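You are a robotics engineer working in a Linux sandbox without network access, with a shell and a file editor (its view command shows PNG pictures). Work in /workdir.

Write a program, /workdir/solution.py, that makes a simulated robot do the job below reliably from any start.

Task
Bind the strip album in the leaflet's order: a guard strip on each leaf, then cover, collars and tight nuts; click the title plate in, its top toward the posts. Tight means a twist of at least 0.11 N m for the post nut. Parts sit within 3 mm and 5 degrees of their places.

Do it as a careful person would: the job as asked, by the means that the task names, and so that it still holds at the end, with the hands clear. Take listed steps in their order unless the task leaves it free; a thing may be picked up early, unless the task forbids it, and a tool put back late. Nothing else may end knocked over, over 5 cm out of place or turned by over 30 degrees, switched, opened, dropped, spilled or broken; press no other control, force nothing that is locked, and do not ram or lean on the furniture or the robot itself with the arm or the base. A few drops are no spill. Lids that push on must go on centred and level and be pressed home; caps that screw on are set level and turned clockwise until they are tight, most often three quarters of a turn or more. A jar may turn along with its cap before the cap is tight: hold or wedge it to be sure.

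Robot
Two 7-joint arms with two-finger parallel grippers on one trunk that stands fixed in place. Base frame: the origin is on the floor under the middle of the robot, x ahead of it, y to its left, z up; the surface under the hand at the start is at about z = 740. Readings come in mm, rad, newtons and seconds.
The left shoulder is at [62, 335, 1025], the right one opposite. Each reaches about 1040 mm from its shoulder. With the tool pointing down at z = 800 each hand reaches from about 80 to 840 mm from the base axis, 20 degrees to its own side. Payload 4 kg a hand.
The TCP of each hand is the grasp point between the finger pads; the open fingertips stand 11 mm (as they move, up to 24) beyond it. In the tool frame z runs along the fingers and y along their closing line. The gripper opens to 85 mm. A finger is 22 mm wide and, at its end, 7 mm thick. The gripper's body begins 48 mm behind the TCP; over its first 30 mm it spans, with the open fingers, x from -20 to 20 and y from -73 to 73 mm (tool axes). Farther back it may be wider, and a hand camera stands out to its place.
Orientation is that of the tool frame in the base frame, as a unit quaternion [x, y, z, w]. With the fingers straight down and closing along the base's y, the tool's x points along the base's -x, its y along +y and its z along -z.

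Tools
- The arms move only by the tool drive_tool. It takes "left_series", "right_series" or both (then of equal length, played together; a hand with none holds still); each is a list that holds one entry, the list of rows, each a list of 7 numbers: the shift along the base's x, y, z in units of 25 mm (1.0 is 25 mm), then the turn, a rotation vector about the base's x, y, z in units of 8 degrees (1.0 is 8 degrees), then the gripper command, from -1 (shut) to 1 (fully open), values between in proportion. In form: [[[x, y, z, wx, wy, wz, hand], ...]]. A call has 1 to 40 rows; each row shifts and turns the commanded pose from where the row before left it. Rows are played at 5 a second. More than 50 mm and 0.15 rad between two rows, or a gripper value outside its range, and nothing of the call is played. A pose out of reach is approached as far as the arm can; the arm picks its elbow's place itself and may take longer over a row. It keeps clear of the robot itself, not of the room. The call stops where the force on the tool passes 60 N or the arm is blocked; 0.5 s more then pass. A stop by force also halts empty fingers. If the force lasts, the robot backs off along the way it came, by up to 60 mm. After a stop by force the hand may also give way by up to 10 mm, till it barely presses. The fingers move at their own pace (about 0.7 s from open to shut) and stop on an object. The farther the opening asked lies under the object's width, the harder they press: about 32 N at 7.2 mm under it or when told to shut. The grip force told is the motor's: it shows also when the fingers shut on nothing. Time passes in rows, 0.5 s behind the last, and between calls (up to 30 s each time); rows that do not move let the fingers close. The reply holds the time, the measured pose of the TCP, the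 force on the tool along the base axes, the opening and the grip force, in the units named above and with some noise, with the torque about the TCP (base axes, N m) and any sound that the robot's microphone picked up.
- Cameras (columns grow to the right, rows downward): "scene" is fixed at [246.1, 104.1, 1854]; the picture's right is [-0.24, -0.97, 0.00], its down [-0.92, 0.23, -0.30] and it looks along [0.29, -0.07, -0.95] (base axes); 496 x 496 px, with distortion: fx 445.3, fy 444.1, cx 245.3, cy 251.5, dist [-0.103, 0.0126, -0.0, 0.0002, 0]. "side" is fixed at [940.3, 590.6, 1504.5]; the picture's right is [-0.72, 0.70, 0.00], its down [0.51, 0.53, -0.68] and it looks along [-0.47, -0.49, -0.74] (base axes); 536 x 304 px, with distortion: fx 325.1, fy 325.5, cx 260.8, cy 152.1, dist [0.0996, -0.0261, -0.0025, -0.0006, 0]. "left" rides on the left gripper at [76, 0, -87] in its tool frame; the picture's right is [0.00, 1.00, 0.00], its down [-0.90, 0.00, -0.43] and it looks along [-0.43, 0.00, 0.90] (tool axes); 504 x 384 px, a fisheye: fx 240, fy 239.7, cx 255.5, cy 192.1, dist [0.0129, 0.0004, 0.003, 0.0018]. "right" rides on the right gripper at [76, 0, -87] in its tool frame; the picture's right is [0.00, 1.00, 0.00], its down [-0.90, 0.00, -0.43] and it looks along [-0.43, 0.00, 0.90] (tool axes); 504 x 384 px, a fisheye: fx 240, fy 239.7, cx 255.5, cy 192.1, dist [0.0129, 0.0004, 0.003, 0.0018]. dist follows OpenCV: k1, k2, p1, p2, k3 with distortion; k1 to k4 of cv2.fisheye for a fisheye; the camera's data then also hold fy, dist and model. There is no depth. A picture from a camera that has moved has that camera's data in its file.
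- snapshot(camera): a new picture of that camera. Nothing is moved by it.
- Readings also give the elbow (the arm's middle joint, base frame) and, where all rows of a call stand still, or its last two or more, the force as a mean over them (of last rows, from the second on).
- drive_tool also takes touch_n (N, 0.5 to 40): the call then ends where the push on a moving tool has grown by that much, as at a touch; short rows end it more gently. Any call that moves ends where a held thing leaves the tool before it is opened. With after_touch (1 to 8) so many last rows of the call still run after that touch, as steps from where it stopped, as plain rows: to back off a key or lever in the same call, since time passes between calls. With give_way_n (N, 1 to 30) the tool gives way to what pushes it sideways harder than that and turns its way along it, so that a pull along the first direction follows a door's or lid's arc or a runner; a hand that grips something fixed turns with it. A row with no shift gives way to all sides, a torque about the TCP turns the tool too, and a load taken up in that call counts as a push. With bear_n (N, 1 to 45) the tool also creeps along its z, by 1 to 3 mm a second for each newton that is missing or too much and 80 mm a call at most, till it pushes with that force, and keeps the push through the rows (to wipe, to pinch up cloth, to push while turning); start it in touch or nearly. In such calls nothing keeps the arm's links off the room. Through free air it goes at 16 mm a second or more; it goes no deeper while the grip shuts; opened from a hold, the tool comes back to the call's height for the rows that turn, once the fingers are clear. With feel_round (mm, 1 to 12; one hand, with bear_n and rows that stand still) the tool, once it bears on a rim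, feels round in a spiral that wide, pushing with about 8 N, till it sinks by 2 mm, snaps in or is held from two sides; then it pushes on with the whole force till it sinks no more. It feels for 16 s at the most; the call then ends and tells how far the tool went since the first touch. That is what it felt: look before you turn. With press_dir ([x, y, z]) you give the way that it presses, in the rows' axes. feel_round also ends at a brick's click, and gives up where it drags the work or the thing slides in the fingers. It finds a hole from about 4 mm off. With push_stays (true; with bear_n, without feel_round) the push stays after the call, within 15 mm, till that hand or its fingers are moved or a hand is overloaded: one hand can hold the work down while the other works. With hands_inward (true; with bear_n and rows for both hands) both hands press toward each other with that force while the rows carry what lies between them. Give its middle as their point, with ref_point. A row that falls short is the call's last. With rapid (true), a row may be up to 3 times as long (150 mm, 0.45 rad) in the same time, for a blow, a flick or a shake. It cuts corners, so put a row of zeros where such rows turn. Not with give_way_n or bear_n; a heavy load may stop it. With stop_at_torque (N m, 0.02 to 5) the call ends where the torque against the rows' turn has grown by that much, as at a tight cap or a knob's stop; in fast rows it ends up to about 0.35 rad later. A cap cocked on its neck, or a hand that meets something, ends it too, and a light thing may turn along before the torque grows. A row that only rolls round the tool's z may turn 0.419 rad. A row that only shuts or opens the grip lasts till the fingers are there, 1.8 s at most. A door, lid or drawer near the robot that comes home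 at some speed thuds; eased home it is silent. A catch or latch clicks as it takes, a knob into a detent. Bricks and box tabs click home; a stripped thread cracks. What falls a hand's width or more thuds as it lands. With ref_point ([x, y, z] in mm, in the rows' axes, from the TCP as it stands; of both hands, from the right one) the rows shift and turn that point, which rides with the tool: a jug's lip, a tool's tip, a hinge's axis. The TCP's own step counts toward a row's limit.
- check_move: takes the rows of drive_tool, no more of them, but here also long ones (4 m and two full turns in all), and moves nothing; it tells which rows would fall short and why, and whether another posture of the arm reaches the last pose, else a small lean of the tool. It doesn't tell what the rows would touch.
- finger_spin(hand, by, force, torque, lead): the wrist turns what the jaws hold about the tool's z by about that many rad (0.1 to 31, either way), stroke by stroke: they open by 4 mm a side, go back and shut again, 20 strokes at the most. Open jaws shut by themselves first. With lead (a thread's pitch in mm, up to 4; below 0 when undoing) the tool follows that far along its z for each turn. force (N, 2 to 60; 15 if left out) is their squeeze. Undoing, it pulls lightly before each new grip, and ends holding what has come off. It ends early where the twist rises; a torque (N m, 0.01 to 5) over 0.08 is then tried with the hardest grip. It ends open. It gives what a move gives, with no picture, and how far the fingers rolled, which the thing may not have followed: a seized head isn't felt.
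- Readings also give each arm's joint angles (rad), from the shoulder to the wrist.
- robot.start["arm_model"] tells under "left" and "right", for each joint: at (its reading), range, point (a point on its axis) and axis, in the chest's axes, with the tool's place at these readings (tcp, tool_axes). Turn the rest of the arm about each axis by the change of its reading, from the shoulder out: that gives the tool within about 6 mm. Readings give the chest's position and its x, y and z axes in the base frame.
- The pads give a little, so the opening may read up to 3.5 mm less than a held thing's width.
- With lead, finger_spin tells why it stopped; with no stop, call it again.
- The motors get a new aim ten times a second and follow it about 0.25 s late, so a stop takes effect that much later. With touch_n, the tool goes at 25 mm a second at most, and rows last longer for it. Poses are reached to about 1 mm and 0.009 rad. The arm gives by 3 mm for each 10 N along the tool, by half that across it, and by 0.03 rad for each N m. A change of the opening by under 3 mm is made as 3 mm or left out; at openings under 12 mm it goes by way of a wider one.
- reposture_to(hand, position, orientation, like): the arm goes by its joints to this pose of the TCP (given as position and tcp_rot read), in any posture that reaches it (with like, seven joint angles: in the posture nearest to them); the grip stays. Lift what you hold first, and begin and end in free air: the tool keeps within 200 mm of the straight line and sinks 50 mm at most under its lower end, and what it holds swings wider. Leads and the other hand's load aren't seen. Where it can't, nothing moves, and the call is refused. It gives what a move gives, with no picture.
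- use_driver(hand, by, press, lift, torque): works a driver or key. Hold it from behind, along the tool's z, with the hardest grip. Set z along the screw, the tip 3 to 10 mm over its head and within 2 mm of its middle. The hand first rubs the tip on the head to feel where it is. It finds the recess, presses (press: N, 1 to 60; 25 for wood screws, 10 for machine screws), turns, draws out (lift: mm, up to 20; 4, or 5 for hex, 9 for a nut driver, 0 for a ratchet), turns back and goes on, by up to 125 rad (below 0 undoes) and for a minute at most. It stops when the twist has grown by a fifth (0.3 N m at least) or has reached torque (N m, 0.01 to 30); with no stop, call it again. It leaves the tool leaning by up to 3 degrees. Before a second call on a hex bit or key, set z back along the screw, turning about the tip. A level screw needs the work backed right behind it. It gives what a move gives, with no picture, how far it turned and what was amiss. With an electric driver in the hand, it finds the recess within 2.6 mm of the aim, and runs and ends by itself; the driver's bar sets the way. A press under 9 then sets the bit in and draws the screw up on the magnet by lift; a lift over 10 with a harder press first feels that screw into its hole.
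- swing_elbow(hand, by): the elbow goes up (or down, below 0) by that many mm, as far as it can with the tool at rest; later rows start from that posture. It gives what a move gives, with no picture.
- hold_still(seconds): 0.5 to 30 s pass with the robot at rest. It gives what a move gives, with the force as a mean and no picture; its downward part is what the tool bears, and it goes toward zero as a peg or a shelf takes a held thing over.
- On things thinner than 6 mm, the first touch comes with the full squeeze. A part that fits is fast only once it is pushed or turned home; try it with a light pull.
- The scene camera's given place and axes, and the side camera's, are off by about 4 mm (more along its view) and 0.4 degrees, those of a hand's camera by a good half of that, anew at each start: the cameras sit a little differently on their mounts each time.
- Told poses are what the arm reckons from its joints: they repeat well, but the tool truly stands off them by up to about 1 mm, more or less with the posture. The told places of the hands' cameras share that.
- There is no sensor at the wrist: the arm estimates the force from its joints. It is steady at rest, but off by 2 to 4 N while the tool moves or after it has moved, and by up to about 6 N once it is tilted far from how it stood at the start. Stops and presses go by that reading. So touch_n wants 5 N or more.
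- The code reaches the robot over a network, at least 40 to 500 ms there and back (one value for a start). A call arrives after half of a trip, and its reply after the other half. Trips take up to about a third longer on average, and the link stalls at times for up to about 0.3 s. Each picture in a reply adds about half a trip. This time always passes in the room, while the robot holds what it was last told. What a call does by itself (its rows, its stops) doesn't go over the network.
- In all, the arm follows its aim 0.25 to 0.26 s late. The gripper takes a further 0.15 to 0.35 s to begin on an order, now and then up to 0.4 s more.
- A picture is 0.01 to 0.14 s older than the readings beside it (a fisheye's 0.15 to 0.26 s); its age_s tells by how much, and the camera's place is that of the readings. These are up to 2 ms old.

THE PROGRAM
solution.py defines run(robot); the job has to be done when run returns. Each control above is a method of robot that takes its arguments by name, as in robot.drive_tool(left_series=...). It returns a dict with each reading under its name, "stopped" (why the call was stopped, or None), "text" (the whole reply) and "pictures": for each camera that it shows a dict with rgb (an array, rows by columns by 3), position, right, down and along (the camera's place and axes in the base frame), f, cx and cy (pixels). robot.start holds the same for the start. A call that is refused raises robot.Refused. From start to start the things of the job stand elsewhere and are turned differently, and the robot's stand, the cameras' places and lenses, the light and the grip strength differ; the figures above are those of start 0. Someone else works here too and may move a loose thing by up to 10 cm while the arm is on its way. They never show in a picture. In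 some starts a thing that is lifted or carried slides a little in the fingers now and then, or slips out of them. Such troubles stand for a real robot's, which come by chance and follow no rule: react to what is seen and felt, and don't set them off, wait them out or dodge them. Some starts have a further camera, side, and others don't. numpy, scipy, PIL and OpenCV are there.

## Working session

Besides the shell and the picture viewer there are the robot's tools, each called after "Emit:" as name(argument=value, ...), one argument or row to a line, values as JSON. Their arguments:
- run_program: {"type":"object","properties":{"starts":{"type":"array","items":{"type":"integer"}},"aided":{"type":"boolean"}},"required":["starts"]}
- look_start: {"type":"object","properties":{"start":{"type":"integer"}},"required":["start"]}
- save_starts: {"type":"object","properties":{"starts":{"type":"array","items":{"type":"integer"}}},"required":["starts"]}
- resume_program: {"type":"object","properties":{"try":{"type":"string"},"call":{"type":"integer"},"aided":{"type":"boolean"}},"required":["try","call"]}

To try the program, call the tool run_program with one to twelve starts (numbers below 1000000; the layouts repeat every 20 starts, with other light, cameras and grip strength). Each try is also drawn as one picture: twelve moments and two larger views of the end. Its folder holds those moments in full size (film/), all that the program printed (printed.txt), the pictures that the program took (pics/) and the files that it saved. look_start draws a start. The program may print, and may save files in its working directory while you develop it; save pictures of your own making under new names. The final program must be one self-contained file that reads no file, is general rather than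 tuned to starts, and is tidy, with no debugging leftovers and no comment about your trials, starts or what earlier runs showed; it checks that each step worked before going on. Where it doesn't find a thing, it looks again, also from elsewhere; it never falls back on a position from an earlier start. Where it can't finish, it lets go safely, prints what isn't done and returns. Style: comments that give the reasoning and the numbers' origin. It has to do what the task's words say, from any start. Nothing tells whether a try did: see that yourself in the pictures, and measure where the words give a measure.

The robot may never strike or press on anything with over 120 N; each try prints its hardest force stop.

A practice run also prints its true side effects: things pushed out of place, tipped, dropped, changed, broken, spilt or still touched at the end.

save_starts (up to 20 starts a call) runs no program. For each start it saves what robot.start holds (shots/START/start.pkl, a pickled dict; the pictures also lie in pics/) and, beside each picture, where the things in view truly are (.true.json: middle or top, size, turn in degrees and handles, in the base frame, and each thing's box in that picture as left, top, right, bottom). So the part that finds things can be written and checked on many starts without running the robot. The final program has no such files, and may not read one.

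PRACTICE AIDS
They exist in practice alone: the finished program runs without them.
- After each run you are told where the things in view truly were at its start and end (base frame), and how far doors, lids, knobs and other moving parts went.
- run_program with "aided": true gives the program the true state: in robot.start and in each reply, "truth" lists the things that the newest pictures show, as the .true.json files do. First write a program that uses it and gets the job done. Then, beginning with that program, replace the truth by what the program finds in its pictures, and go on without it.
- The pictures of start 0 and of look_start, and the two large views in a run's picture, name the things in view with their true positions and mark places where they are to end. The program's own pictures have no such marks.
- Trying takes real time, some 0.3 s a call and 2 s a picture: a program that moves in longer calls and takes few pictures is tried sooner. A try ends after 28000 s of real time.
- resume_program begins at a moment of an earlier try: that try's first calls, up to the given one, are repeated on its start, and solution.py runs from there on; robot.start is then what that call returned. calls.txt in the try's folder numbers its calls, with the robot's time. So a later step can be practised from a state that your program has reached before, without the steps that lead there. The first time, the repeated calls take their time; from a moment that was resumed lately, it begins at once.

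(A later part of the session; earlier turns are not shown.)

Emit:
run_program(
  starts=[247,248,249,250,252,253,254,255,256,257,258,259],
  aided=false,
)

```text
start 247: the program ran to its end; ended at 1170 s after 561 calls; force stops 0; side effects: none; picture: runs/050_start247/film.png
truly, at the start (base frame, mm): album back board middle [488.0, 12.0, 773.0], turned -86.0 degrees; yellow album leaf middle [571.0, -163.0, 753.0], turned -85.0 degrees; guard strip middle [405.0, 367.0, 752.0], turned -76.0 degrees; blue album leaf middle [336.0, 187.0, 753.0], turned -82.0 degrees; guard strip middle [448.0, 378.0, 752.0], turned -76.0 degrees; red album leaf middle [484.0, -170.0, 753.0], turned -85.0 degrees; guard strip middle [492.0, 388.0, 752.0], turned -76.0 degrees; green album leaf middle [508.0, 211.0, 753.0], turned -82.0 degrees; guard strip middle [536.0, 399.0, 752.0], turned -76.0 degrees; orange album leaf middle [398.0, -178.0, 753.0], turned -85.0 degrees; guard strip middle [579.0, 410.0, 752.0], turned -76.0 degrees; purple album leaf middle [422.0, 199.0, 753.0], turned -82.0 degrees; guard strip middle [623.0, 420.0, 752.0], turned -76.0 degrees; album cover middle [566.0, -357.0, 753.0], turned -62.0 degrees; post collar middle [568.0, 77.0, 743.0], turned -11.0 degrees; post collar middle [398.0, 25.0, 743.0], turned 30.0 degrees
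truly, at the end (base frame, mm): album back board middle [479.0, 7.0, 773.0], turned -101.0 degrees; yellow album leaf middle [479.0, 6.0, 751.0], turned -101.0 degrees; guard strip middle [498.0, 3.0, 776.0], turned -101.0 degrees; blue album leaf middle [479.0, 7.0, 757.0], turned -101.0 degrees; guard strip middle [499.0, 2.0, 752.0], turned -101.0 degrees; red album leaf middle [479.0, 7.0, 763.0], turned -102.0 degrees; guard strip middle [499.0, 3.0, 770.0], turned -101.0 degrees; green album leaf middle [479.0, 7.0, 769.0], turned -101.0 degrees; guard strip middle [499.0, 3.0, 764.0], turned -102.0 degrees; orange album leaf middle [479.0, 7.0, 775.0], turned -101.0 degrees; guard strip middle [498.0, 3.0, 758.0], turned -101.0 degrees; purple album leaf middle [479.0, 7.0, 781.0], turned -101.0 degrees; album cover middle [479.0, 7.0, 788.0], turned -101.0 degrees; post collar middle [508.0, 52.0, 794.0], turned 47.0 degrees; title plate middle [470.0, 9.0, 792.0], turned -102.0 degrees; post nut middle [489.0, -46.0, 804.0], turned 111.0 degrees
The album is bound, the title plate is clicked in and both nuts are tight.

start 248: the program ran to its end; ended at 1183 s after 542 calls; force stops 0; side effects: none; picture: runs/050_start248/film.png
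truly, at the start (base frame, mm): album back board middle [566.0, 11.0, 773.0], turned -19.0 degrees; yellow album leaf middle [600.0, -134.0, 753.0], turned -79.0 degrees; guard strip middle [421.0, 395.0, 752.0], turned -82.0 degrees; blue album leaf middle [495.0, 198.0, 753.0], turned -93.0 degrees; guard strip middle [466.0, 401.0, 752.0], turned -82.0 degrees; red album leaf middle [514.0, -151.0, 753.0], turned -79.0 degrees; guard strip middle [510.0, 407.0, 752.0], turned -82.0 degrees; green album leaf middle [669.0, 190.0, 753.0], turned -93.0 degrees; guard strip middle [555.0, 414.0, 752.0], turned -82.0 degrees; orange album leaf middle [429.0, -168.0, 753.0], turned -79.0 degrees; guard strip middle [600.0, 420.0, 752.0], turned -82.0 degrees; purple album leaf middle [582.0, 194.0, 753.0], turned -93.0 degrees; guard strip middle [644.0, 426.0, 752.0], turned -82.0 degrees; album cover middle [772.0, -294.0, 753.0], turned -99.0 degrees; post collar middle [582.0, 100.0, 743.0], turned 121.0 degrees; post collar middle [415.0, 4.0, 743.0], turned -52.0 degrees
truly, at the end (base frame, mm): album back board middle [569.0, 11.0, 773.0], turned -21.0 degrees; yellow album leaf middle [568.0, 11.0, 751.0], turned -21.0 degrees; guard strip middle [576.0, 29.0, 752.0], turned -21.0 degrees; blue album leaf middle [569.0, 11.0, 757.0], turned -21.0 degrees; guard strip middle [576.0, 29.0, 758.0], turned -21.0 degrees; red album leaf middle [569.0, 11.0, 763.0], turned -21.0 degrees; guard strip middle [576.0, 29.0, 764.0], turned -22.0 degrees; green album leaf middle [569.0, 11.0, 769.0], turned -21.0 degrees; guard strip middle [576.0, 29.0, 776.0], turned -21.0 degrees; orange album leaf middle [569.0, 11.0, 775.0], turned -21.0 degrees; guard strip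 middle [576.0, 29.0, 782.0], turned -21.0 degrees; purple album leaf middle [569.0, 11.0, 781.0], turned -21.0 degrees; guard strip middle [576.0, 29.0, 770.0], turned -21.0 degrees; album cover middle [569.0, 10.0, 788.0], turned -21.0 degrees; post collar middle [622.0, 11.0, 794.0], turned 83.0 degrees; title plate middle [566.0, 2.0, 792.0], turned -22.0 degrees
The album is bound, the title plate is clicked in and both nuts are tight.

start 249: the program ran to its end; ended at 1153 s after 545 calls; force stops 0; side effects: none; picture: runs/050_start249/film.png
truly, at the start (base frame, mm): album back board middle [466.0, 61.0, 773.0], turned -94.0 degrees; yellow album leaf middle [566.0, -108.0, 753.0], turned -86.0 degrees; guard strip middle [323.0, 468.0, 752.0], turned -90.0 degrees; blue album leaf middle [417.0, 263.0, 753.0], turned -93.0 degrees; guard strip middle [368.0, 468.0, 752.0], turned -90.0 degrees; red album leaf middle [479.0, -114.0, 753.0], turned -86.0 degrees; guard strip middle [413.0, 469.0, 752.0], turned -90.0 degrees; green album leaf middle [591.0, 255.0, 753.0], turned -93.0 degrees; guard strip middle [458.0, 469.0, 752.0], turned -90.0 degrees; orange album leaf middle [393.0, -120.0, 753.0], turned -86.0 degrees; guard strip middle [503.0, 469.0, 752.0], turned -90.0 degrees; purple album leaf middle [504.0, 259.0, 753.0], turned -93.0 degrees; guard strip middle [548.0, 469.0, 752.0], turned -90.0 degrees; album cover middle [546.0, -298.0, 753.0], turned -104.0 degrees; post collar middle [325.0, 153.0, 743.0], turned 120.0 degrees; post collar middle [355.0, 34.0, 743.0], turned 171.0 degrees
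truly, at the end (base frame, mm): album back board middle [466.0, 60.0, 773.0], turned -97.0 degrees; yellow album leaf middle [466.0, 60.0, 751.0], turned -97.0 degrees; guard strip middle [486.0, 57.0, 758.0], turned -97.0 degrees; blue album leaf middle [466.0, 60.0, 757.0], turned -97.0 degrees; guard strip middle [486.0, 57.0, 752.0], turned -97.0 degrees; red album leaf middle [466.0, 60.0, 763.0], turned -97.0 degrees; guard strip middle [486.0, 57.0, 764.0], turned -97.0 degrees; green album leaf middle [466.0, 59.0, 769.0], turned -97.0 degrees; guard strip middle [486.0, 57.0, 770.0], turned -97.0 degrees; orange album leaf middle [466.0, 60.0, 775.0], turned -97.0 degrees; guard strip middle [486.0, 58.0, 782.0], turned -97.0 degrees; purple album leaf middle [466.0, 60.0, 781.0], turned -97.0 degrees; guard strip middle [486.0, 57.0, 776.0], turned -97.0 degrees; album cover middle [466.0, 61.0, 788.0], turned -97.0 degrees; post collar middle [480.0, 8.0, 794.0], turned 143.0 degrees; post collar middle [492.0, 107.0, 794.0], turned -158.0 degrees
Once more: the collar is not in the fingers.
The album is bound, the title plate is clicked in and both nuts are tight.

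start 250: the program ran to its end; ended at 1284 s after 558 calls; force stops 0; side effects: none; picture: runs/050_start250/film.png
truly, at the start (base frame, mm): album back board middle [455.0, 30.0, 773.0], turned -90.0 degrees; yellow album leaf middle [506.0, -139.0, 753.0], turned -81.0 degrees; guard strip middle [251.0, 414.0, 752.0], turned -89.0 degrees; blue album leaf middle [290.0, 225.0, 753.0], turned -99.0 degrees; guard strip middle [296.0, 414.0, 752.0], turned -89.0 degrees; red album leaf middle [420.0, -152.0, 753.0], turned -81.0 degrees; guard strip middle [341.0, 415.0, 752.0], turned -89.0 degrees; green album leaf middle [462.0, 197.0, 753.0], turned -99.0 degrees; guard strip middle [386.0, 416.0, 752.0], turned -89.0 degrees; orange album leaf middle [334.0, -165.0, 753.0], turned -81.0 degrees; guard strip middle [431.0, 417.0, 752.0], turned -89.0 degrees; purple album leaf middle [376.0, 211.0, 753.0], turned -99.0 degrees; guard strip middle [476.0, 418.0, 752.0], turned -89.0 degrees; album cover middle [470.0, -349.0, 753.0], turned -107.0 degrees; post collar middle [307.0, -12.0, 743.0], turned -109.0 degrees; post collar middle [263.0, -175.0, 743.0], turned 111.0 degrees
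truly, at the end (base frame, mm): album back board middle [460.0, 39.0, 773.0], turned -107.0 degrees; yellow album leaf middle [460.0, 39.0, 751.0], turned -107.0 degrees; guard strip middle [479.0, 34.0, 782.0], turned -107.0 degrees; blue album leaf middle [459.0, 40.0, 757.0], turned -107.0 degrees; guard strip middle [478.0, 34.0, 764.0], turned -107.0 degrees; red album leaf middle [460.0, 40.0, 763.0], turned -107.0 degrees; guard strip middle [478.0, 34.0, 770.0], turned -107.0 degrees; green album leaf middle [459.0, 39.0, 769.0], turned -107.0 degrees; guard strip middle [479.0, 34.0, 752.0], turned -107.0 degrees; orange album leaf middle [459.0, 40.0, 775.0], turned -107.0 degrees; guard strip middle [478.0, 33.0, 758.0], turned -107.0 degrees; purple album leaf middle [460.0, 39.0, 781.0], turned -107.0 degrees; guard strip middle [479.0, 34.0, 776.0], turned -107.0 degrees; album cover middle [460.0, 40.0, 788.0], turned -107.0 degrees; post collar middle [464.0, -14.0, 794.0], turned -170.0 degrees; post collar middle [493.0, 81.0, 794.0], turned 131.0 degrees
The album is bound, the title plate is clicked in and both nuts are tight.

start 252: the program ran to its end; ended at 1351 s after 603 calls; force stops 0; side effects: none; picture: runs/050_start252/film.png
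truly, at the start (base frame, mm): album back board middle [697.0, -25.0, 773.0], turned -72.0 degrees; yellow album leaf middle [690.0, -203.0, 753.0], turned -86.0 degrees; guard strip middle [554.0, 379.0, 752.0], turned -104.0 degrees; blue album leaf middle [543.0, 165.0, 753.0], turned -90.0 degrees; guard strip middle [598.0, 368.0, 752.0], turned -104.0 degrees; red album leaf middle [603.0, -209.0, 753.0], turned -86.0 degrees; guard strip middle [641.0, 357.0, 752.0], turned -104.0 degrees; green album leaf middle [717.0, 165.0, 753.0], turned -90.0 degrees; guard strip middle [685.0, 346.0, 752.0], turned -104.0 degrees; orange album leaf middle [516.0, -214.0, 753.0], turned -86.0 degrees; guard strip middle [729.0, 335.0, 752.0], turned -104.0 degrees; purple album leaf middle [630.0, 165.0, 753.0], turned -90.0 degrees; guard strip middle [772.0, 325.0, 752.0], turned -104.0 degrees; album cover middle [788.0, -379.0, 753.0], turned -81.0 degrees; post collar middle [783.0, 164.0, 743.0], turned -177.0 degrees; post collar middle [467.0, 61.0, 743.0], turned -139.0 degrees
truly, at the end (base frame, mm): album back board middle [674.0, -15.0, 773.0], turned -158.0 degrees; yellow album leaf middle [674.0, -16.0, 751.0], turned -158.0 degrees; guard strip middle [681.0, -33.0, 752.0], turned 22.0 degrees; blue album leaf middle [673.0, -15.0, 757.0], turned -158.0 degrees; guard strip middle [682.0, -33.0, 758.0], turned 22.0 degrees; red album leaf middle [674.0, -15.0, 763.0], turned -158.0 degrees; guard strip middle [681.0, -34.0, 770.0], turned 22.0 degrees; green album leaf middle [673.0, -15.0, 769.0], turned -158.0 degrees; guard strip middle [681.0, -34.0, 764.0], turned 22.0 degrees; orange album leaf middle [674.0, -16.0, 775.0], turned -158.0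 degrees; guard strip middle [682.0, -34.0, 776.0], turned 22.0 degrees; purple album leaf middle [674.0, -16.0, 781.0], turned -158.0 degrees; guard strip middle [682.0, -34.0, 782.0], turned 22.0 degrees; album cover middle [674.0, -15.0, 788.0], turned -158.0 degrees; post collar middle [635.0, -52.0, 794.0], turned 89.0 degrees; post collar middle [727.0, -15.0, 794.0], turned 180.0 degrees
Once more: the blue leaf is not in the fingers.
The album is bound, the title plate is clicked in and both nuts are tight.

start 253: the program ran to its end; ended at 1220 s after 574 calls; force stops 0; side effects: none; picture: runs/050_start253/film.png
truly, at the start (base frame, mm): album back board middle [589.0, 38.0, 773.0], turned -83.0 degrees; yellow album leaf middle [672.0, -163.0, 753.0], turned -93.0 degrees; guard strip middle [421.0, 377.0, 752.0], turned -90.0 degrees; blue album leaf middle [460.0, 198.0, 753.0], turned -85.0 degrees; guard strip middle [466.0, 377.0, 752.0], turned -90.0 degrees; red album leaf middle [585.0, -159.0, 753.0], turned -93.0 degrees; guard strip middle [511.0, 376.0, 752.0], turned -90.0 degrees; green album leaf middle [634.0, 213.0, 753.0], turned -85.0 degrees; guard strip middle [556.0, 376.0, 752.0], turned -90.0 degrees; orange album leaf middle [498.0, -155.0, 753.0], turned -93.0 degrees; guard strip middle [601.0, 376.0, 752.0], turned -90.0 degrees; purple album leaf middle [547.0, 206.0, 753.0], turned -85.0 degrees; guard strip middle [646.0, 376.0, 752.0], turned -90.0 degrees; album cover middle [711.0, -356.0, 753.0], turned -93.0 degrees; post collar middle [409.0, -3.0, 743.0], turned -115.0 degrees; post collar middle [428.0, -293.0, 743.0], turned -72.0 degrees
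truly, at the end (base frame, mm): album back board middle [586.0, 35.0, 773.0], turned -88.0 degrees; yellow album leaf middle [586.0, 36.0, 751.0], turned -88.0 degrees; guard strip middle [606.0, 36.0, 782.0], turned -88.0 degrees; blue album leaf middle [586.0, 35.0, 757.0], turned -88.0 degrees; guard strip middle [606.0, 36.0, 758.0], turned -88.0 degrees; red album leaf middle [586.0, 36.0, 763.0], turned -88.0 degrees; guard strip middle [606.0, 36.0, 764.0], turned -88.0 degrees; green album leaf middle [586.0, 35.0, 769.0], turned -89.0 degrees; guard strip middle [606.0, 36.0, 752.0], turned -88.0 degrees; orange album leaf middle [586.0, 35.0, 775.0], turned -88.0 degrees; guard strip middle [606.0, 36.0, 770.0], turned -89.0 degrees; purple album leaf middle [586.0, 35.0, 781.0], turned -88.0 degrees; guard strip middle [606.0, 36.0, 776.0], turned -88.0 degrees; album cover middle [586.0, 36.0, 788.0], turned -88.0 degrees; post collar middle [604.0, 86.0, 794.0], turned -142.0 degrees; post collar middle [608.0, -14.0, 794.0], turned -78.0 degrees
The album is bound, the title plate is clicked in and both nuts are tight.

start 254: the program ran to its end; ended at 1127 s after 536 calls; force stops 0; side effects: none; picture: runs/050_start254/film.png
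truly, at the start (base frame, mm): album back board middle [526.0, 11.0, 773.0], turned -152.0 degrees; yellow album leaf middle [567.0, -155.0, 753.0], turned -90.0 degrees; guard strip middle [424.0, 415.0, 752.0], turned -92.0 degrees; blue album leaf middle [398.0, 214.0, 753.0], turned -87.0 degrees; guard strip middle [469.0, 413.0, 752.0], turned -92.0 degrees; red album leaf middle [480.0, -155.0, 753.0], turned -90.0 degrees; guard strip middle [514.0, 411.0, 752.0], turned -92.0 degrees; green album leaf middle [571.0, 223.0, 753.0], turned -87.0 degrees; guard strip middle [559.0, 409.0, 752.0], turned -92.0 degrees; orange album leaf middle [393.0, -155.0, 753.0], turned -90.0 degrees; guard strip middle [604.0, 408.0, 752.0], turned -92.0 degrees; purple album leaf middle [485.0, 218.0, 753.0], turned -87.0 degrees; guard strip middle [649.0, 406.0, 752.0], turned -92.0 degrees; album cover middle [487.0, -375.0, 753.0], turned -115.0 degrees; post collar middle [605.0, -267.0, 743.0], turned -36.0 degrees; post collar middle [401.0, 43.0, 743.0], turned 10.0 degrees
truly, at the end (base frame, mm): album back board middle [527.0, 13.0, 773.0], turned -155.0 degrees; yellow album leaf middle [527.0, 13.0, 751.0], turned -155.0 degrees; guard strip middle [535.0, -5.0, 770.0], turned 25.0 degrees; blue album leaf middle [527.0, 13.0, 757.0], turned -155.0 degrees; guard strip middle [535.0, -5.0, 758.0], turned 25.0 degrees; red album leaf middle [526.0, 13.0, 763.0], turned -155.0 degrees; guard strip middle [535.0, -4.0, 752.0], turned 25.0 degrees; green album leaf middle [527.0, 13.0, 769.0], turned -155.0 degrees; guard strip middle [535.0, -5.0, 764.0], turned 25.0 degrees; orange album leaf middle [527.0, 13.0, 775.0], turned -155.0 degrees; guard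 strip middle [535.0, -5.0, 782.0], turned 25.0 degrees; purple album leaf middle [527.0, 13.0, 781.0], turned -155.0 degrees; guard strip middle [535.0, -5.0, 776.0], turned 25.0 degrees; album cover middle [527.0, 13.0, 788.0], turned -155.0 degrees; post collar middle [580.0, 16.0, 794.0], turned 79.0 degrees; post collar middle [491.0, -26.0, 794.0], turned -11.0 degrees
The album is bound, the title plate is clicked in and both nuts are tight.

start 255: the program ran to its end; ended at 1358 s after 698 calls; force stops 0; side effects: none; picture: runs/050_start255/film.png
truly, at the start (base frame, mm): album back board middle [622.0, 49.0, 773.0], turned -88.0 degrees; yellow album leaf middle [710.0, -134.0, 753.0], turned -87.0 degrees; guard strip middle [612.0, 412.0, 752.0], turned -95.0 degrees; blue album leaf middle [513.0, 209.0, 753.0], turned -84.0 degrees; guard strip middle [657.0, 408.0, 752.0], turned -95.0 degrees; red album leaf middle [623.0, -138.0, 753.0], turned -87.0 degrees; guard strip middle [701.0, 404.0, 752.0], turned -95.0 degrees; green album leaf middle [686.0, 228.0, 753.0], turned -84.0 degrees; guard strip middle [746.0, 399.0, 752.0], turned -95.0 degrees; orange album leaf middle [536.0, -143.0, 753.0], turned -87.0 degrees; guard strip middle [791.0, 395.0, 752.0], turned -95.0 degrees; purple album leaf middle [599.0, 218.0, 753.0], turned -84.0 degrees; guard strip middle [836.0, 391.0, 752.0], turned -95.0 degrees; album cover middle [581.0, -344.0, 753.0], turned -58.0 degrees; post collar middle [451.0, -254.0, 743.0], turned -130.0 degrees; post collar middle [729.0, -7.0, 743.0], turned -159.0 degrees
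truly, at the end (base frame, mm): album back board middle [625.0, 50.0, 773.0], turned -89.0 degrees; yellow album leaf middle [626.0, 50.0, 751.0], turned -90.0 degrees; guard strip middle [645.0, 50.0, 752.0], turned 90.0 degrees; blue album leaf middle [626.0, 50.0, 757.0], turned -90.0 degrees; guard strip middle [645.0, 50.0, 764.0], turned 91.0 degrees; red album leaf middle [625.0, 49.0, 763.0], turned -89.0 degrees; guard strip middle [645.0, 50.0, 758.0], turned 90.0 degrees; green album leaf middle [625.0, 50.0, 769.0], turned -90.0 degrees; guard strip middle [645.0, 50.0, 770.0], turned 90.0 degrees; orange album leaf middle [625.0, 49.0, 775.0], turned -90.0 degrees; guard strip middle [645.0, 50.0, 776.0], turned 90.0 degrees; purple album leaf middle [625.0, 49.0, 781.0], turned -90.0 degrees; guard strip middle [645.0, 50.0, 782.0], turned 90.0 degrees; album cover middle [625.0, 50.0, 788.0], turned -89.0 degrees; post collar middle [646.0, 0.0, 794.0], turned -133.0 degrees; title plate middle [616.0, 50.0, 792.0], turned -89.0 degrees
Once more: the title plate is not in the fingers.
Once more: the title plate stays on the rim of its recess.
Once more: the title plate is not in the fingers.
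Once more: the title plate is not in the fingers.
Once more: something is in the way of the title plate.
Once more: the title plate had to be drawn clear first.
Once more: the title plate stays on the rim of its recess.
The album is bound, the title plate is clicked in and both nuts are tight.

start 256: the program ran to its end; ended at 1194 s after 542 calls; force stops 0; side effects: none; picture: runs/050_start256/film.png
truly, at the start (base frame, mm): album back board middle [578.0, -69.0, 773.0], turned -97.0 degrees; yellow album leaf middle [675.0, -266.0, 753.0], turned -99.0 degrees; guard strip middle [437.0, 287.0, 752.0], turned -87.0 degrees; blue album leaf middle [464.0, 100.0, 753.0], turned -90.0 degrees; guard strip middle [481.0, 289.0, 752.0], turned -87.0 degrees; red album leaf middle [589.0, -253.0, 753.0], turned -99.0 degrees; guard strip middle [526.0, 291.0, 752.0], turned -87.0 degrees; green album leaf middle [638.0, 99.0, 753.0], turned -90.0 degrees; guard strip middle [571.0, 294.0, 752.0], turned -87.0 degrees; orange album leaf middle [503.0, -240.0, 753.0], turned -99.0 degrees; guard strip middle [616.0, 296.0, 752.0], turned -87.0 degrees; purple album leaf middle [551.0, 100.0, 753.0], turned -90.0 degrees; guard strip middle [661.0, 298.0, 752.0], turned -87.0 degrees; album cover middle [614.0, -459.0, 753.0], turned -102.0 degrees; post collar middle [504.0, -110.0, 743.0], turned 1.0 degrees; post collar middle [420.0, -163.0, 743.0], turned -19.0 degrees
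truly, at the end (base frame, mm): album back board middle [578.0, -66.0, 773.0], turned -100.0 degrees; yellow album leaf middle [577.0, -67.0, 751.0], turned -100.0 degrees; guard strip middle [597.0, -70.0, 758.0], turned -100.0 degrees; blue album leaf middle [578.0, -66.0, 757.0], turned -100.0 degrees; guard strip middle [597.0, -69.0, 752.0], turned -100.0 degrees; red album leaf middle [577.0, -66.0, 763.0], turned -100.0 degrees; guard strip middle [597.0, -69.0, 776.0], turned -100.0 degrees; green album leaf middle [577.0, -66.0, 769.0], turned -100.0 degrees; guard strip middle [597.0, -69.0, 764.0], turned -100.0 degrees; orange album leaf middle [577.0, -66.0, 775.0], turned -100.0 degrees; guard strip middle [597.0, -70.0, 770.0], turned -100.0 degrees; purple album leaf middle [578.0, -66.0, 781.0], turned -100.0 degrees; guard strip middle [598.0, -69.0, 782.0], turned -100.0 degrees; album cover middle [578.0, -66.0, 788.0], turned -100.0 degrees; post collar middle [606.0, -21.0, 794.0], turned -9.0 degrees; post collar middle [589.0, -119.0, 794.0], turned -45.0 degrees
The album is bound, the title plate is clicked in and both nuts are tight.

start 257: the program ran to its end; ended at 1148 s after 544 calls; force stops 0; side effects: none; picture: runs/050_start257/film.png
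truly, at the start (base frame, mm): album back board middle [594.0, -69.0, 773.0], turned -97.0 degrees; yellow album leaf middle [611.0, -262.0, 753.0], turned -82.0 degrees; guard strip middle [515.0, 319.0, 752.0], turned -95.0 degrees; blue album leaf middle [495.0, 130.0, 753.0], turned -90.0 degrees; guard strip middle [560.0, 315.0, 752.0], turned -95.0 degrees; red album leaf middle [525.0, -274.0, 753.0], turned -82.0 degrees; guard strip middle [605.0, 311.0, 752.0], turned -95.0 degrees; green album leaf middle [669.0, 129.0, 753.0], turned -90.0 degrees; guard strip middle [649.0, 308.0, 752.0], turned -95.0 degrees; orange album leaf middle [439.0, -286.0, 753.0], turned -82.0 degrees; guard strip middle [694.0, 304.0, 752.0], turned -95.0 degrees; purple album leaf middle [582.0, 130.0, 753.0], turned -90.0 degrees; guard strip middle [739.0, 300.0, 752.0], turned -95.0 degrees; album cover middle [664.0, -443.0, 753.0], turned -72.0 degrees; post collar middle [454.0, -74.0, 743.0], turned 50.0 degrees; post collar middle [688.0, -312.0, 743.0], turned 58.0 degrees
truly, at the end (base frame, mm): album back board middle [584.0, -55.0, 773.0], turned -117.0 degrees; yellow album leaf middle [583.0, -56.0, 751.0], turned -117.0 degrees; guard strip middle [601.0, -65.0, 752.0], turned 63.0 degrees; blue album leaf middle [584.0, -56.0, 757.0], turned -117.0 degrees; guard strip middle [602.0, -65.0, 764.0], turned 63.0 degrees; red album leaf middle [584.0, -56.0, 763.0], turned -117.0 degrees; guard strip middle [602.0, -65.0, 758.0], turned 63.0 degrees; green album leaf middle [584.0, -56.0, 769.0], turned -117.0 degrees; orange album leaf middle [584.0, -56.0, 775.0], turned -117.0 degrees; guard strip middle [602.0, -65.0, 776.0], turned 63.0 degrees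; purple album leaf middle [584.0, -56.0, 781.0], turned -117.0 degrees; guard strip middle [602.0, -65.0, 782.0], turned 63.0 degrees; album cover middle [584.0, -56.0, 788.0], turned -117.0 degrees; post collar middle [580.0, -109.0, 794.0], turned -60.0 degrees; post collar middle [625.0, -20.0, 794.0], turned 46.0 degrees; title plate middle [576.0, -52.0, 792.0], turned -117.0 degrees
Once more: the orange leaf is not in the fingers.
The album is bound, the title plate is clicked in and both nuts are tight.

start 258: the program ran to its end; ended at 1171 s after 570 calls; force stops 0; side effects: none; picture: runs/050_start258/film.png
truly, at the start (base frame, mm): album back board middle [410.0, -41.0, 773.0], turned -170.0 degrees; yellow album leaf middle [597.0, -263.0, 753.0], turned -96.0 degrees; guard strip middle [456.0, 262.0, 752.0], turned -81.0 degrees; blue album leaf middle [370.0, 104.0, 753.0], turned -93.0 degrees; guard strip middle [500.0, 270.0, 752.0], turned -81.0 degrees; red album leaf middle [511.0, -254.0, 753.0], turned -96.0 degrees; guard strip middle [545.0, 277.0, 752.0], turned -81.0 degrees; green album leaf middle [544.0, 94.0, 753.0], turned -93.0 degrees; guard strip middle [589.0, 284.0, 752.0], turned -81.0 degrees; orange album leaf middle [424.0, -245.0, 753.0], turned -96.0 degrees; guard strip middle [633.0, 291.0, 752.0], turned -81.0 degrees; purple album leaf middle [457.0, 99.0, 753.0], turned -93.0 degrees; guard strip middle [678.0, 299.0, 752.0], turned -81.0 degrees; album cover middle [482.0, -425.0, 753.0], turned -65.0 degrees; post collar middle [405.0, -124.0, 743.0], turned 20.0 degrees; post collar middle [298.0, 32.0, 743.0], turned -132.0 degrees
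truly, at the end (base frame, mm): album back board middle [411.0, -51.0, 773.0], turned 175.0 degrees; yellow album leaf middle [410.0, -51.0, 751.0], turned 175.0 degrees; guard strip middle [409.0, -70.0, 764.0], turned 175.0 degrees; blue album leaf middle [411.0, -51.0, 757.0], turned 175.0 degrees; guard strip middle [409.0, -71.0, 752.0], turned 175.0 degrees; red album leaf middle [411.0, -51.0, 763.0], turned 175.0 degrees; guard strip middle [410.0, -71.0, 758.0], turned 175.0 degrees; green album leaf middle [411.0, -51.0, 769.0], turned 174.0 degrees; guard strip middle [409.0, -70.0, 770.0], turned 174.0 degrees; orange album leaf middle [411.0, -51.0, 775.0], turned 174.0 degrees; guard strip middle [409.0, -70.0, 776.0], turned 174.0 degrees; purple album leaf middle [411.0, -51.0, 781.0], turned 174.0 degrees; guard strip middle [409.0, -71.0, 782.0], turned 174.0 degrees; album cover middle [410.0, -51.0, 788.0], turned 175.0 degrees; post collar middle [359.0, -66.0, 794.0], turned 4.0 degrees; post collar middle [458.0, -75.0, 794.0], turned 179.0 degrees
The album is bound, the title plate is clicked in and both nuts are tight.

start 259: the program ran to its end; ended at 771 s after 365 calls; force stops 0; side effects: none; picture: runs/050_start259/film.png
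truly, at the start (base frame, mm): album back board middle [475.0, -78.0, 773.0], turned -39.0 degrees; yellow album leaf middle [597.0, -267.0, 753.0], turned -92.0 degrees; guard strip middle [360.0, 315.0, 752.0], turned -91.0 degrees; blue album leaf middle [330.0, 123.0, 753.0], turned -97.0 degrees; guard strip middle [405.0, 314.0, 752.0], turned -91.0 degrees; red album leaf middle [510.0, -263.0, 753.0], turned -92.0 degrees; guard strip middle [450.0, 313.0, 752.0], turned -91.0 degrees; green album leaf middle [503.0, 103.0, 753.0], turned -97.0 degrees; guard strip middle [495.0, 313.0, 752.0], turned -91.0 degrees; orange album leaf middle [423.0, -259.0, 753.0], turned -92.0 degrees; guard strip middle [540.0, 312.0, 752.0], turned -91.0 degrees; purple album leaf middle [416.0, 113.0, 753.0], turned -97.0 degrees; guard strip middle [585.0, 311.0, 752.0], turned -91.0 degrees; album cover middle [557.0, -448.0, 753.0], turned -123.0 degrees; post collar middle [317.0, -108.0, 743.0], turned -24.0 degrees; post collar middle [305.0, -21.0, 743.0], turned 32.0 degrees
truly, at the end (base frame, mm): album back board middle [470.0, -76.0, 773.0], turned -39.0 degrees; yellow album leaf middle [470.0, -75.0, 751.0], turned -39.0 degrees; guard strip middle [483.0, -60.0, 752.0], turned -39.0 degrees; blue album leaf middle [470.0, -75.0, 757.0], turned -39.0 degrees; guard strip middle [483.0, -60.0, 764.0], turned -39.0 degrees; red album leaf middle [470.0, -75.0, 763.0], turned -39.0 degrees; guard strip middle [483.0, -60.0, 758.0], turned -39.0 degrees; green album leaf middle [470.0, -76.0, 769.0], turned -39.0 degrees; guard strip middle [483.0, -60.0, 770.0], turned -39.0 degrees; orange album leaf middle [470.0, -75.0, 775.0], turned -39.0 degrees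; guard strip middle [483.0, -60.0, 776.0], turned 141.0 degrees; purple album leaf middle [470.0, -75.0, 781.0], turned -39.0 degrees; guard strip middle [551.0, 118.0, 747.0], turned -66.0 degrees; album cover middle [557.0, -448.0, 753.0], turned -123.0 degrees; post collar middle [317.0, -108.0, 743.0], turned -24.0 degrees; post collar middle [305.0, -21.0, 743.0], turned 32.0 degrees
Once more: the guard strip is not in the fingers.
Once more: the guard strip is not in the fingers.
Once more: the guard strip is not in the fingers.
Once more: the left arm fell short.
Once more: the guard strip is not in the fingers.
Once more: the guard strip is not in the fingers.
Once more: the guard strip had to be drawn clear first.
Once more: the left arm fell short.
Once more: the guard strip is not in the fingers.
Once more: the left arm fell short.
Once more: the left arm fell short.
Stopped: the left arm fell short. Not done: guard strip, cover, title plate, collar, collar, nut, nut.
```

```bash
cd /workdir && python ends.py 050 && ls runs/050_start259 && ls runs/050_start259/pics | wc -l && cat ends.py && cat rp.py | head -50 && cat st.py | head -60
```

```text
calls.txt
film
film.png
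pics
printed.txt
solution.py
212
import sys,glob
from dev import *
ims=[]
for d in sorted(glob.glob(f'runs/{sys.argv[1]}_start*')):
    fs=sorted(glob.glob(d+'/pics/*.png'),key=lambda f:int(f.split('/')[-1].split('_')[0]))
    im=cv2.imread(fs[-1])[...,::-1]; im=cv2.resize(im,(504,384))[60:280,70:440].copy()
    cv2.putText(im,d.split('start')[1],(4,14),0,0.5,(0,0,255),1); ims.append(im)
while len(ims)%4: ims.append(ims[0]*0)
save(np.vstack([np.hstack(ims[i:i+4]) for i in range(0,len(ims),4)]),'s')
"""offline replay: state(run,call,src) -> module namespace with job"""
import glob,os,pickle,numpy as np
def state(run,call,src='src'):
    ns={}; code=''.join(open(f).read() for f in sorted(glob.glob(f'/workdir/{src}/[a-z]_*.py')))
    code+=open(os.environ['X']).read() if 'X' in os.environ else ''
    exec(compile(code,'sol','exec'),ns); ns['REPLAY']=(run,call); ns['LAST']=call; ns['note']=lambda *a:None
    class Rb:
        class Refused(Exception): pass
    ns['run'](Rb()); return ns
def dump(run,call,src):
    ns=state(run,call,src); b=ns['job'].bench
    d=dict(lying=[(k.name,w) for k,w in b.lying],rails=b.rails,leaflet=b.leaflet,album=b.album.pose,parts=[(k.name,s) for k,s in b.album.parts],slots=b.slots,bars=getattr(b,'bars',[]),wanted={k.name:n for k,n in b.wanted.items()},mounts={a.name:a.mount for a in b.arms},todo=len(ns['job'].todo))
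    pickle.dump(d,open(f'/workdir/st_{run}_{call}.pkl','wb'))
if __name__=='__main__':
    import sys; dump(sys.argv[1],int(sys.argv[2]),sys.argv[3])
import glob,re,sys,numpy as np
from collections import defaultdict
np.set_printoptions(suppress=True,linewidth=200,precision=2)
D=defaultdict(list)
for f in sorted(glob.glob(f'runs/{sys.argv[1]}_start*/dev.txt')):
    kind=''
    for l in open(f):
        w=l.split()
        if w[2]=='==': kind=w[-2]
        nums=lambda s:[float(x) for x in re.findall(r'-?\d+\.?\d*',s)]
        if w[2]=='load':
            v=nums(l.split('load')[1]); D['load '+kind].append(v[:7])
            if max(map(abs,v[:3]))>1.5 or max(map(abs,v[3:6]))>2.2 or v[6]<0.68: print(f[9:-8],kind,l.strip())
        if w[2]=='rise': v=nums(l.split('rise')[1]); D['rise '+kind].append(v[:3]+v[6:7])
        if w[2]=='track': v=nums(l.split('track')[1]); D['track '+kind].append([v[i] for i in (6,7,11,12)]) if len(v)>12 else D['track '+kind].append([v[i] for i in (0,1,5,6)])
        if w[2]=='entered': D['entered '+kind].append(nums(w[3]))
        if w[2]=='feel' and kind=='plate' and 'True' in l: D['feel plate'].append(nums(l.split('feel')[1])[2:3])
for k,v in sorted(D.items()):
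    v=np.array(v); print(k,len(v),'mean',v.mean(0),'sd',v.std(0),'min',v.min(0)[-1]) if k!='feel plate' else print(k,np.sort(v.ravel()))
```

View /workdir/runs/050_start259/film.png

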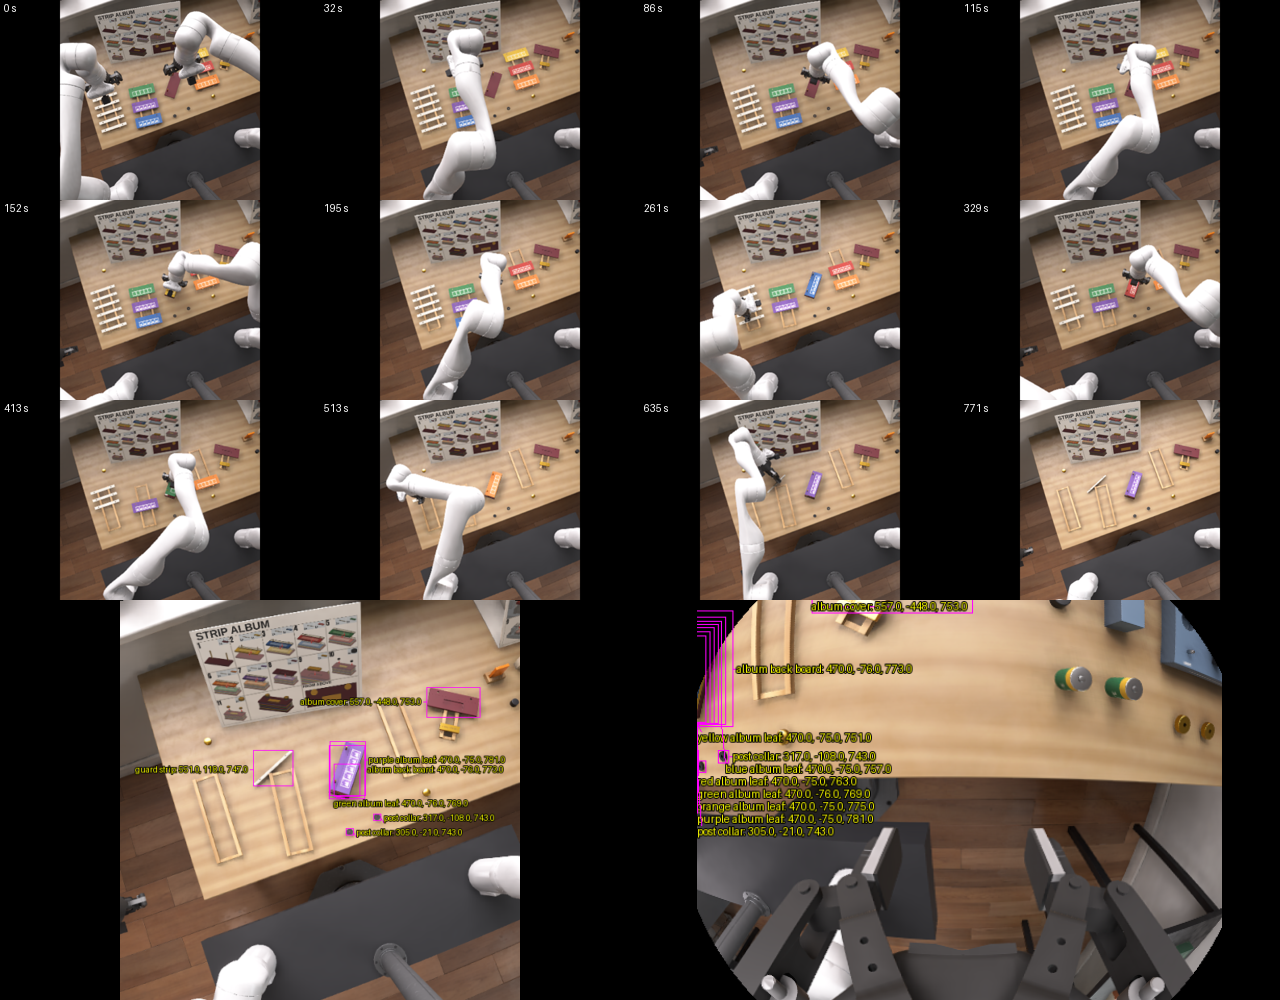

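View /workdir/v/s.png

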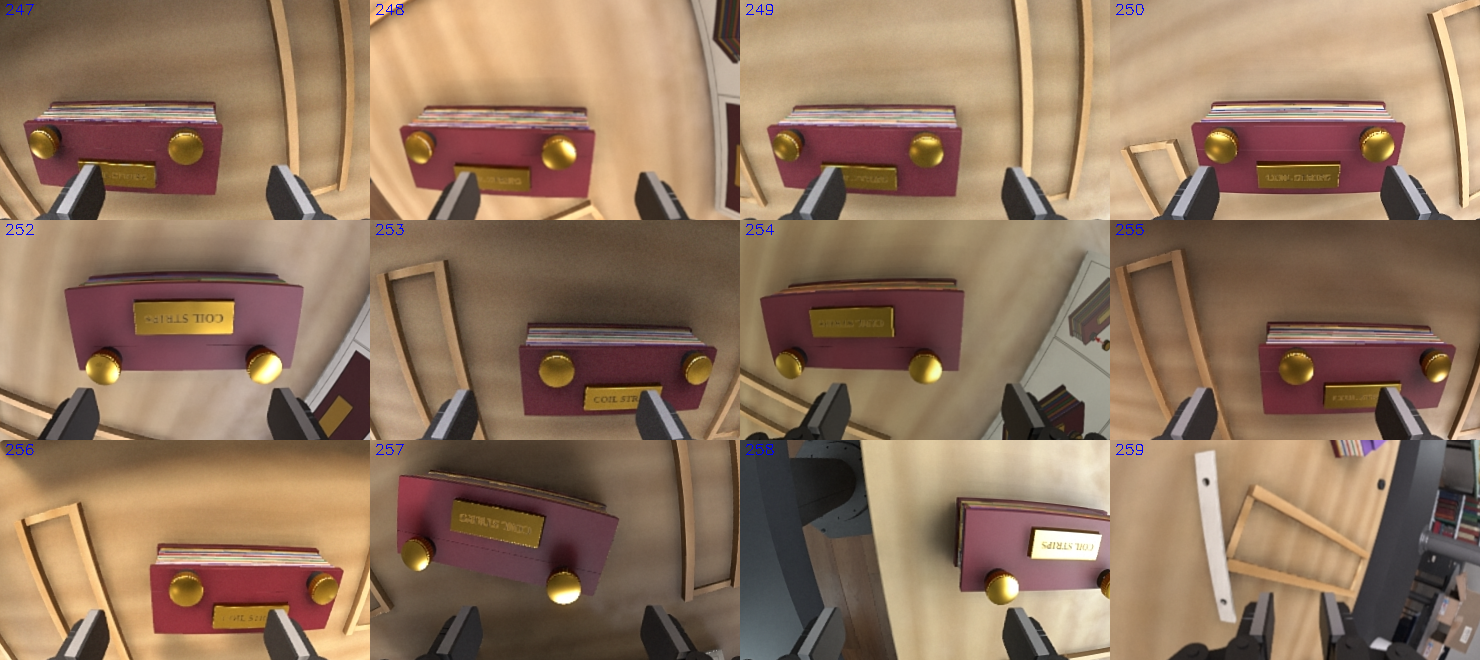

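```bash
cd /workdir && head -c 1500 runs/050_start259/calls.txt; echo ...; tail -n 110 runs/050_start259/calls.txt | cut -c1-110; ls src; wc -l src/*; cat build.sh x.sh
```

```text
1 6.3 s drive_tool
2 14.9 s drive_tool
3 16.1 s drive_tool
4 16.3 s snapshot
5 19.3 s drive_tool
6 19.6 s snapshot
7 22.5 s drive_tool
8 22.8 s snapshot
9 27.1 s drive_tool
10 31.8 s drive_tool
11 32.0 s snapshot
12 34.9 s drive_tool
13 35.2 s snapshot
14 38.2 s drive_tool
15 38.4 s snapshot
16 42.8 s drive_tool
17 43.0 s snapshot
18 78.5 s drive_tool
19 78.8 s snapshot
20 85.5 s drive_tool
21 85.8 s snapshot
22 90.1 s drive_tool
23 90.3 s snapshot
24 94.7 s drive_tool
25 95.0 s snapshot
26 100.7 s drive_tool
27 105.9 s drive_tool
28 106.2 s snapshot
29 110.5 s drive_tool
30 110.8 s snapshot
31 115.1 s drive_tool
32 115.3 s snapshot
33 120.3 s drive_tool
34 124.7 s drive_tool
35 125.0 s snapshot
36 127.2 s drive_tool
37 127.4 s snapshot
38 128.8 s drive_tool
39 131.2 s drive_tool
40 133.4 s drive_tool
41 137.2 s drive_tool
42 137.5 s snapshot
43 139.9 s drive_tool
44 140.2 s snapshot
45 141.6 s drive_tool
46 143.5 s drive_tool
47 143.8 s snapshot
48 148.9 s drive_tool
49 152.5 s drive_tool
50 154.0 s drive_tool
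51 155.7 s drive_tool
52 157.3 s drive_tool
53 157.6 s snapshot
54 163.1 s drive_tool
55 168.1 s drive_tool
56 168.4 s snapshot
57 170.6 s drive_tool
58 170.8 s snapshot
59 172.2 s drive_tool
60 174.3 s drive_tool
61 175.9 s drive_tool
62 180.7 s drive_tool
63 181.0 s snapshot
64 183.3 s drive_tool
65 183.6 s snapshot
66 184.9 s drive_tool
67 186.9 s drive_tool
68 187.2 s snapshot
69 192.3 s drive_tool
70 195.5 s drive_tool
71 197.1 s drive_tool
72 198.4 s drive_tool
7...
256 561.9 s drive_tool
257 562.2 s snapshot
258 563.5 s drive_tool
259 565.9 s drive_tool
260 568.0 s drive_tool
261 571.7 s drive_tool
262 572.0 s snapshot
263 574.5 s drive_tool
264 574.8 s snapshot
265 576.1 s drive_tool
266 578.3 s drive_tool
267 578.6 s snapshot
268 583.7 s drive_tool
269 585.3 s drive_tool
270 586.8 s drive_tool
271 588.2 s drive_tool
272 589.4 s drive_tool
273 589.7 s snapshot
274 594.4 s drive_tool
275 594.7 s snapshot
276 596.8 s drive_tool
277 597.1 s snapshot
278 598.4 s drive_tool
279 600.6 s drive_tool
280 602.1 s drive_tool
281 605.5 s drive_tool
282 607.1 s drive_tool
283 609.0 s drive_tool
284 609.3 s snapshot
285 612.4 s drive_tool
286 612.7 s snapshot
287 614.8 s drive_tool
288 616.9 s drive_tool
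289 618.5 s drive_tool
290 620.2 s drive_tool
291 623.2 s drive_tool
292 623.5 s snapshot
293 627.1 s drive_tool
294 627.4 s snapshot
295 629.4 s drive_tool
296 631.6 s drive_tool
297 633.1 s drive_tool
298 634.7 s drive_tool
299 637.7 s drive_tool
300 638.0 s snapshot
301 644.4 s drive_tool
302 644.6 s snapshot
303 646.5 s drive_tool
304 648.3 s drive_tool
305 652.2 s drive_tool
306 655.8 s drive_tool
307 656.1 s snapshot
308 658.5 s drive_tool
309 658.8 s snapshot
310 663.1 s drive_tool
311 665.3 s drive_tool
312 666.9 s drive_tool
313 668.5 s drive_tool
314 671.7 s drive_tool
315 671.9 s snapshot
316 675.9 s drive_tool
317 676.2 s snapshot
318 678.7 s drive_tool
319 679.0 s snapshot
320 681.5 s drive_tool
321 681.8 s snapshot
322 684.6 s drive_tool
323 686.7 s drive_tool
324 688.3 s drive_tool
325 689.9 s drive_tool
326 693.1 s drive_tool
327 693.4 s snapshot
328 697.3 s drive_tool
329 697.6 s snapshot
330 699.6 s drive_tool
331 702.5 s drive_tool
332 705.3 s drive_tool
333 707.2 s drive_tool
334 708.8 s drive_tool
335 710.2 s drive_tool
336 712.1 s drive_tool
337 713.7 s drive_tool
338 715.1 s drive_tool
339 717.0 s drive_tool
340 718.6 s drive_tool
341 720.0 s drive_tool
342 721.8 s drive_tool
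343 723.1 s drive_tool
344 726.6 s drive_tool
345 726.9 s snapshot
346 729.2 s drive_tool
347 729.5 s snapshot
348 733.8 s drive_tool
349 736.0 s drive_tool
350 737.8 s drive_tool
351 739.3 s drive_tool
352 742.4 s drive_tool
353 742.6 s snapshot
354 746.4 s drive_tool
355 749.4 s drive_tool
356 751.8 s drive_tool
357 752.1 s snapshot
358 754.3 s drive_tool
359 758.0 s drive_tool
360 760.5 s drive_tool
361 761.7 s drive_tool
362 762.0 s snapshot
363 763.8 s drive_tool
364 766.7 s drive_tool
365 771.0 s drive_tool
a_geo.py
b_view.py
c_edges.py
d_parts.py
d_sight.py
e_arm.py
f_album.py
g_bench.py
h_job.py
z_dev.py
    91 src/a_geo.py
   133 src/b_view.py
   168 src/c_edges.py
   119 src/d_parts.py
   252 src/d_sight.py
   222 src/e_arm.py
    48 src/f_album.py
   588 src/g_bench.py
   383 src/h_job.py
    49 src/z_dev.py
  2053 total
#!/bin/bash
cd /workdir
if [ "$1" = final ]; then cat src/[a-y]_*.py | grep -v '# DEV$' > solution.py; else cat src/[a-y]_*.py src/z_dev.py > solution.py; fi
python -c "import ast;ast.parse(open('solution.py').read())" && wc -l solution.py
#!/bin/bash
# build with an experiment appended
cd /workdir; ./build.sh; cat >> solution.py
```

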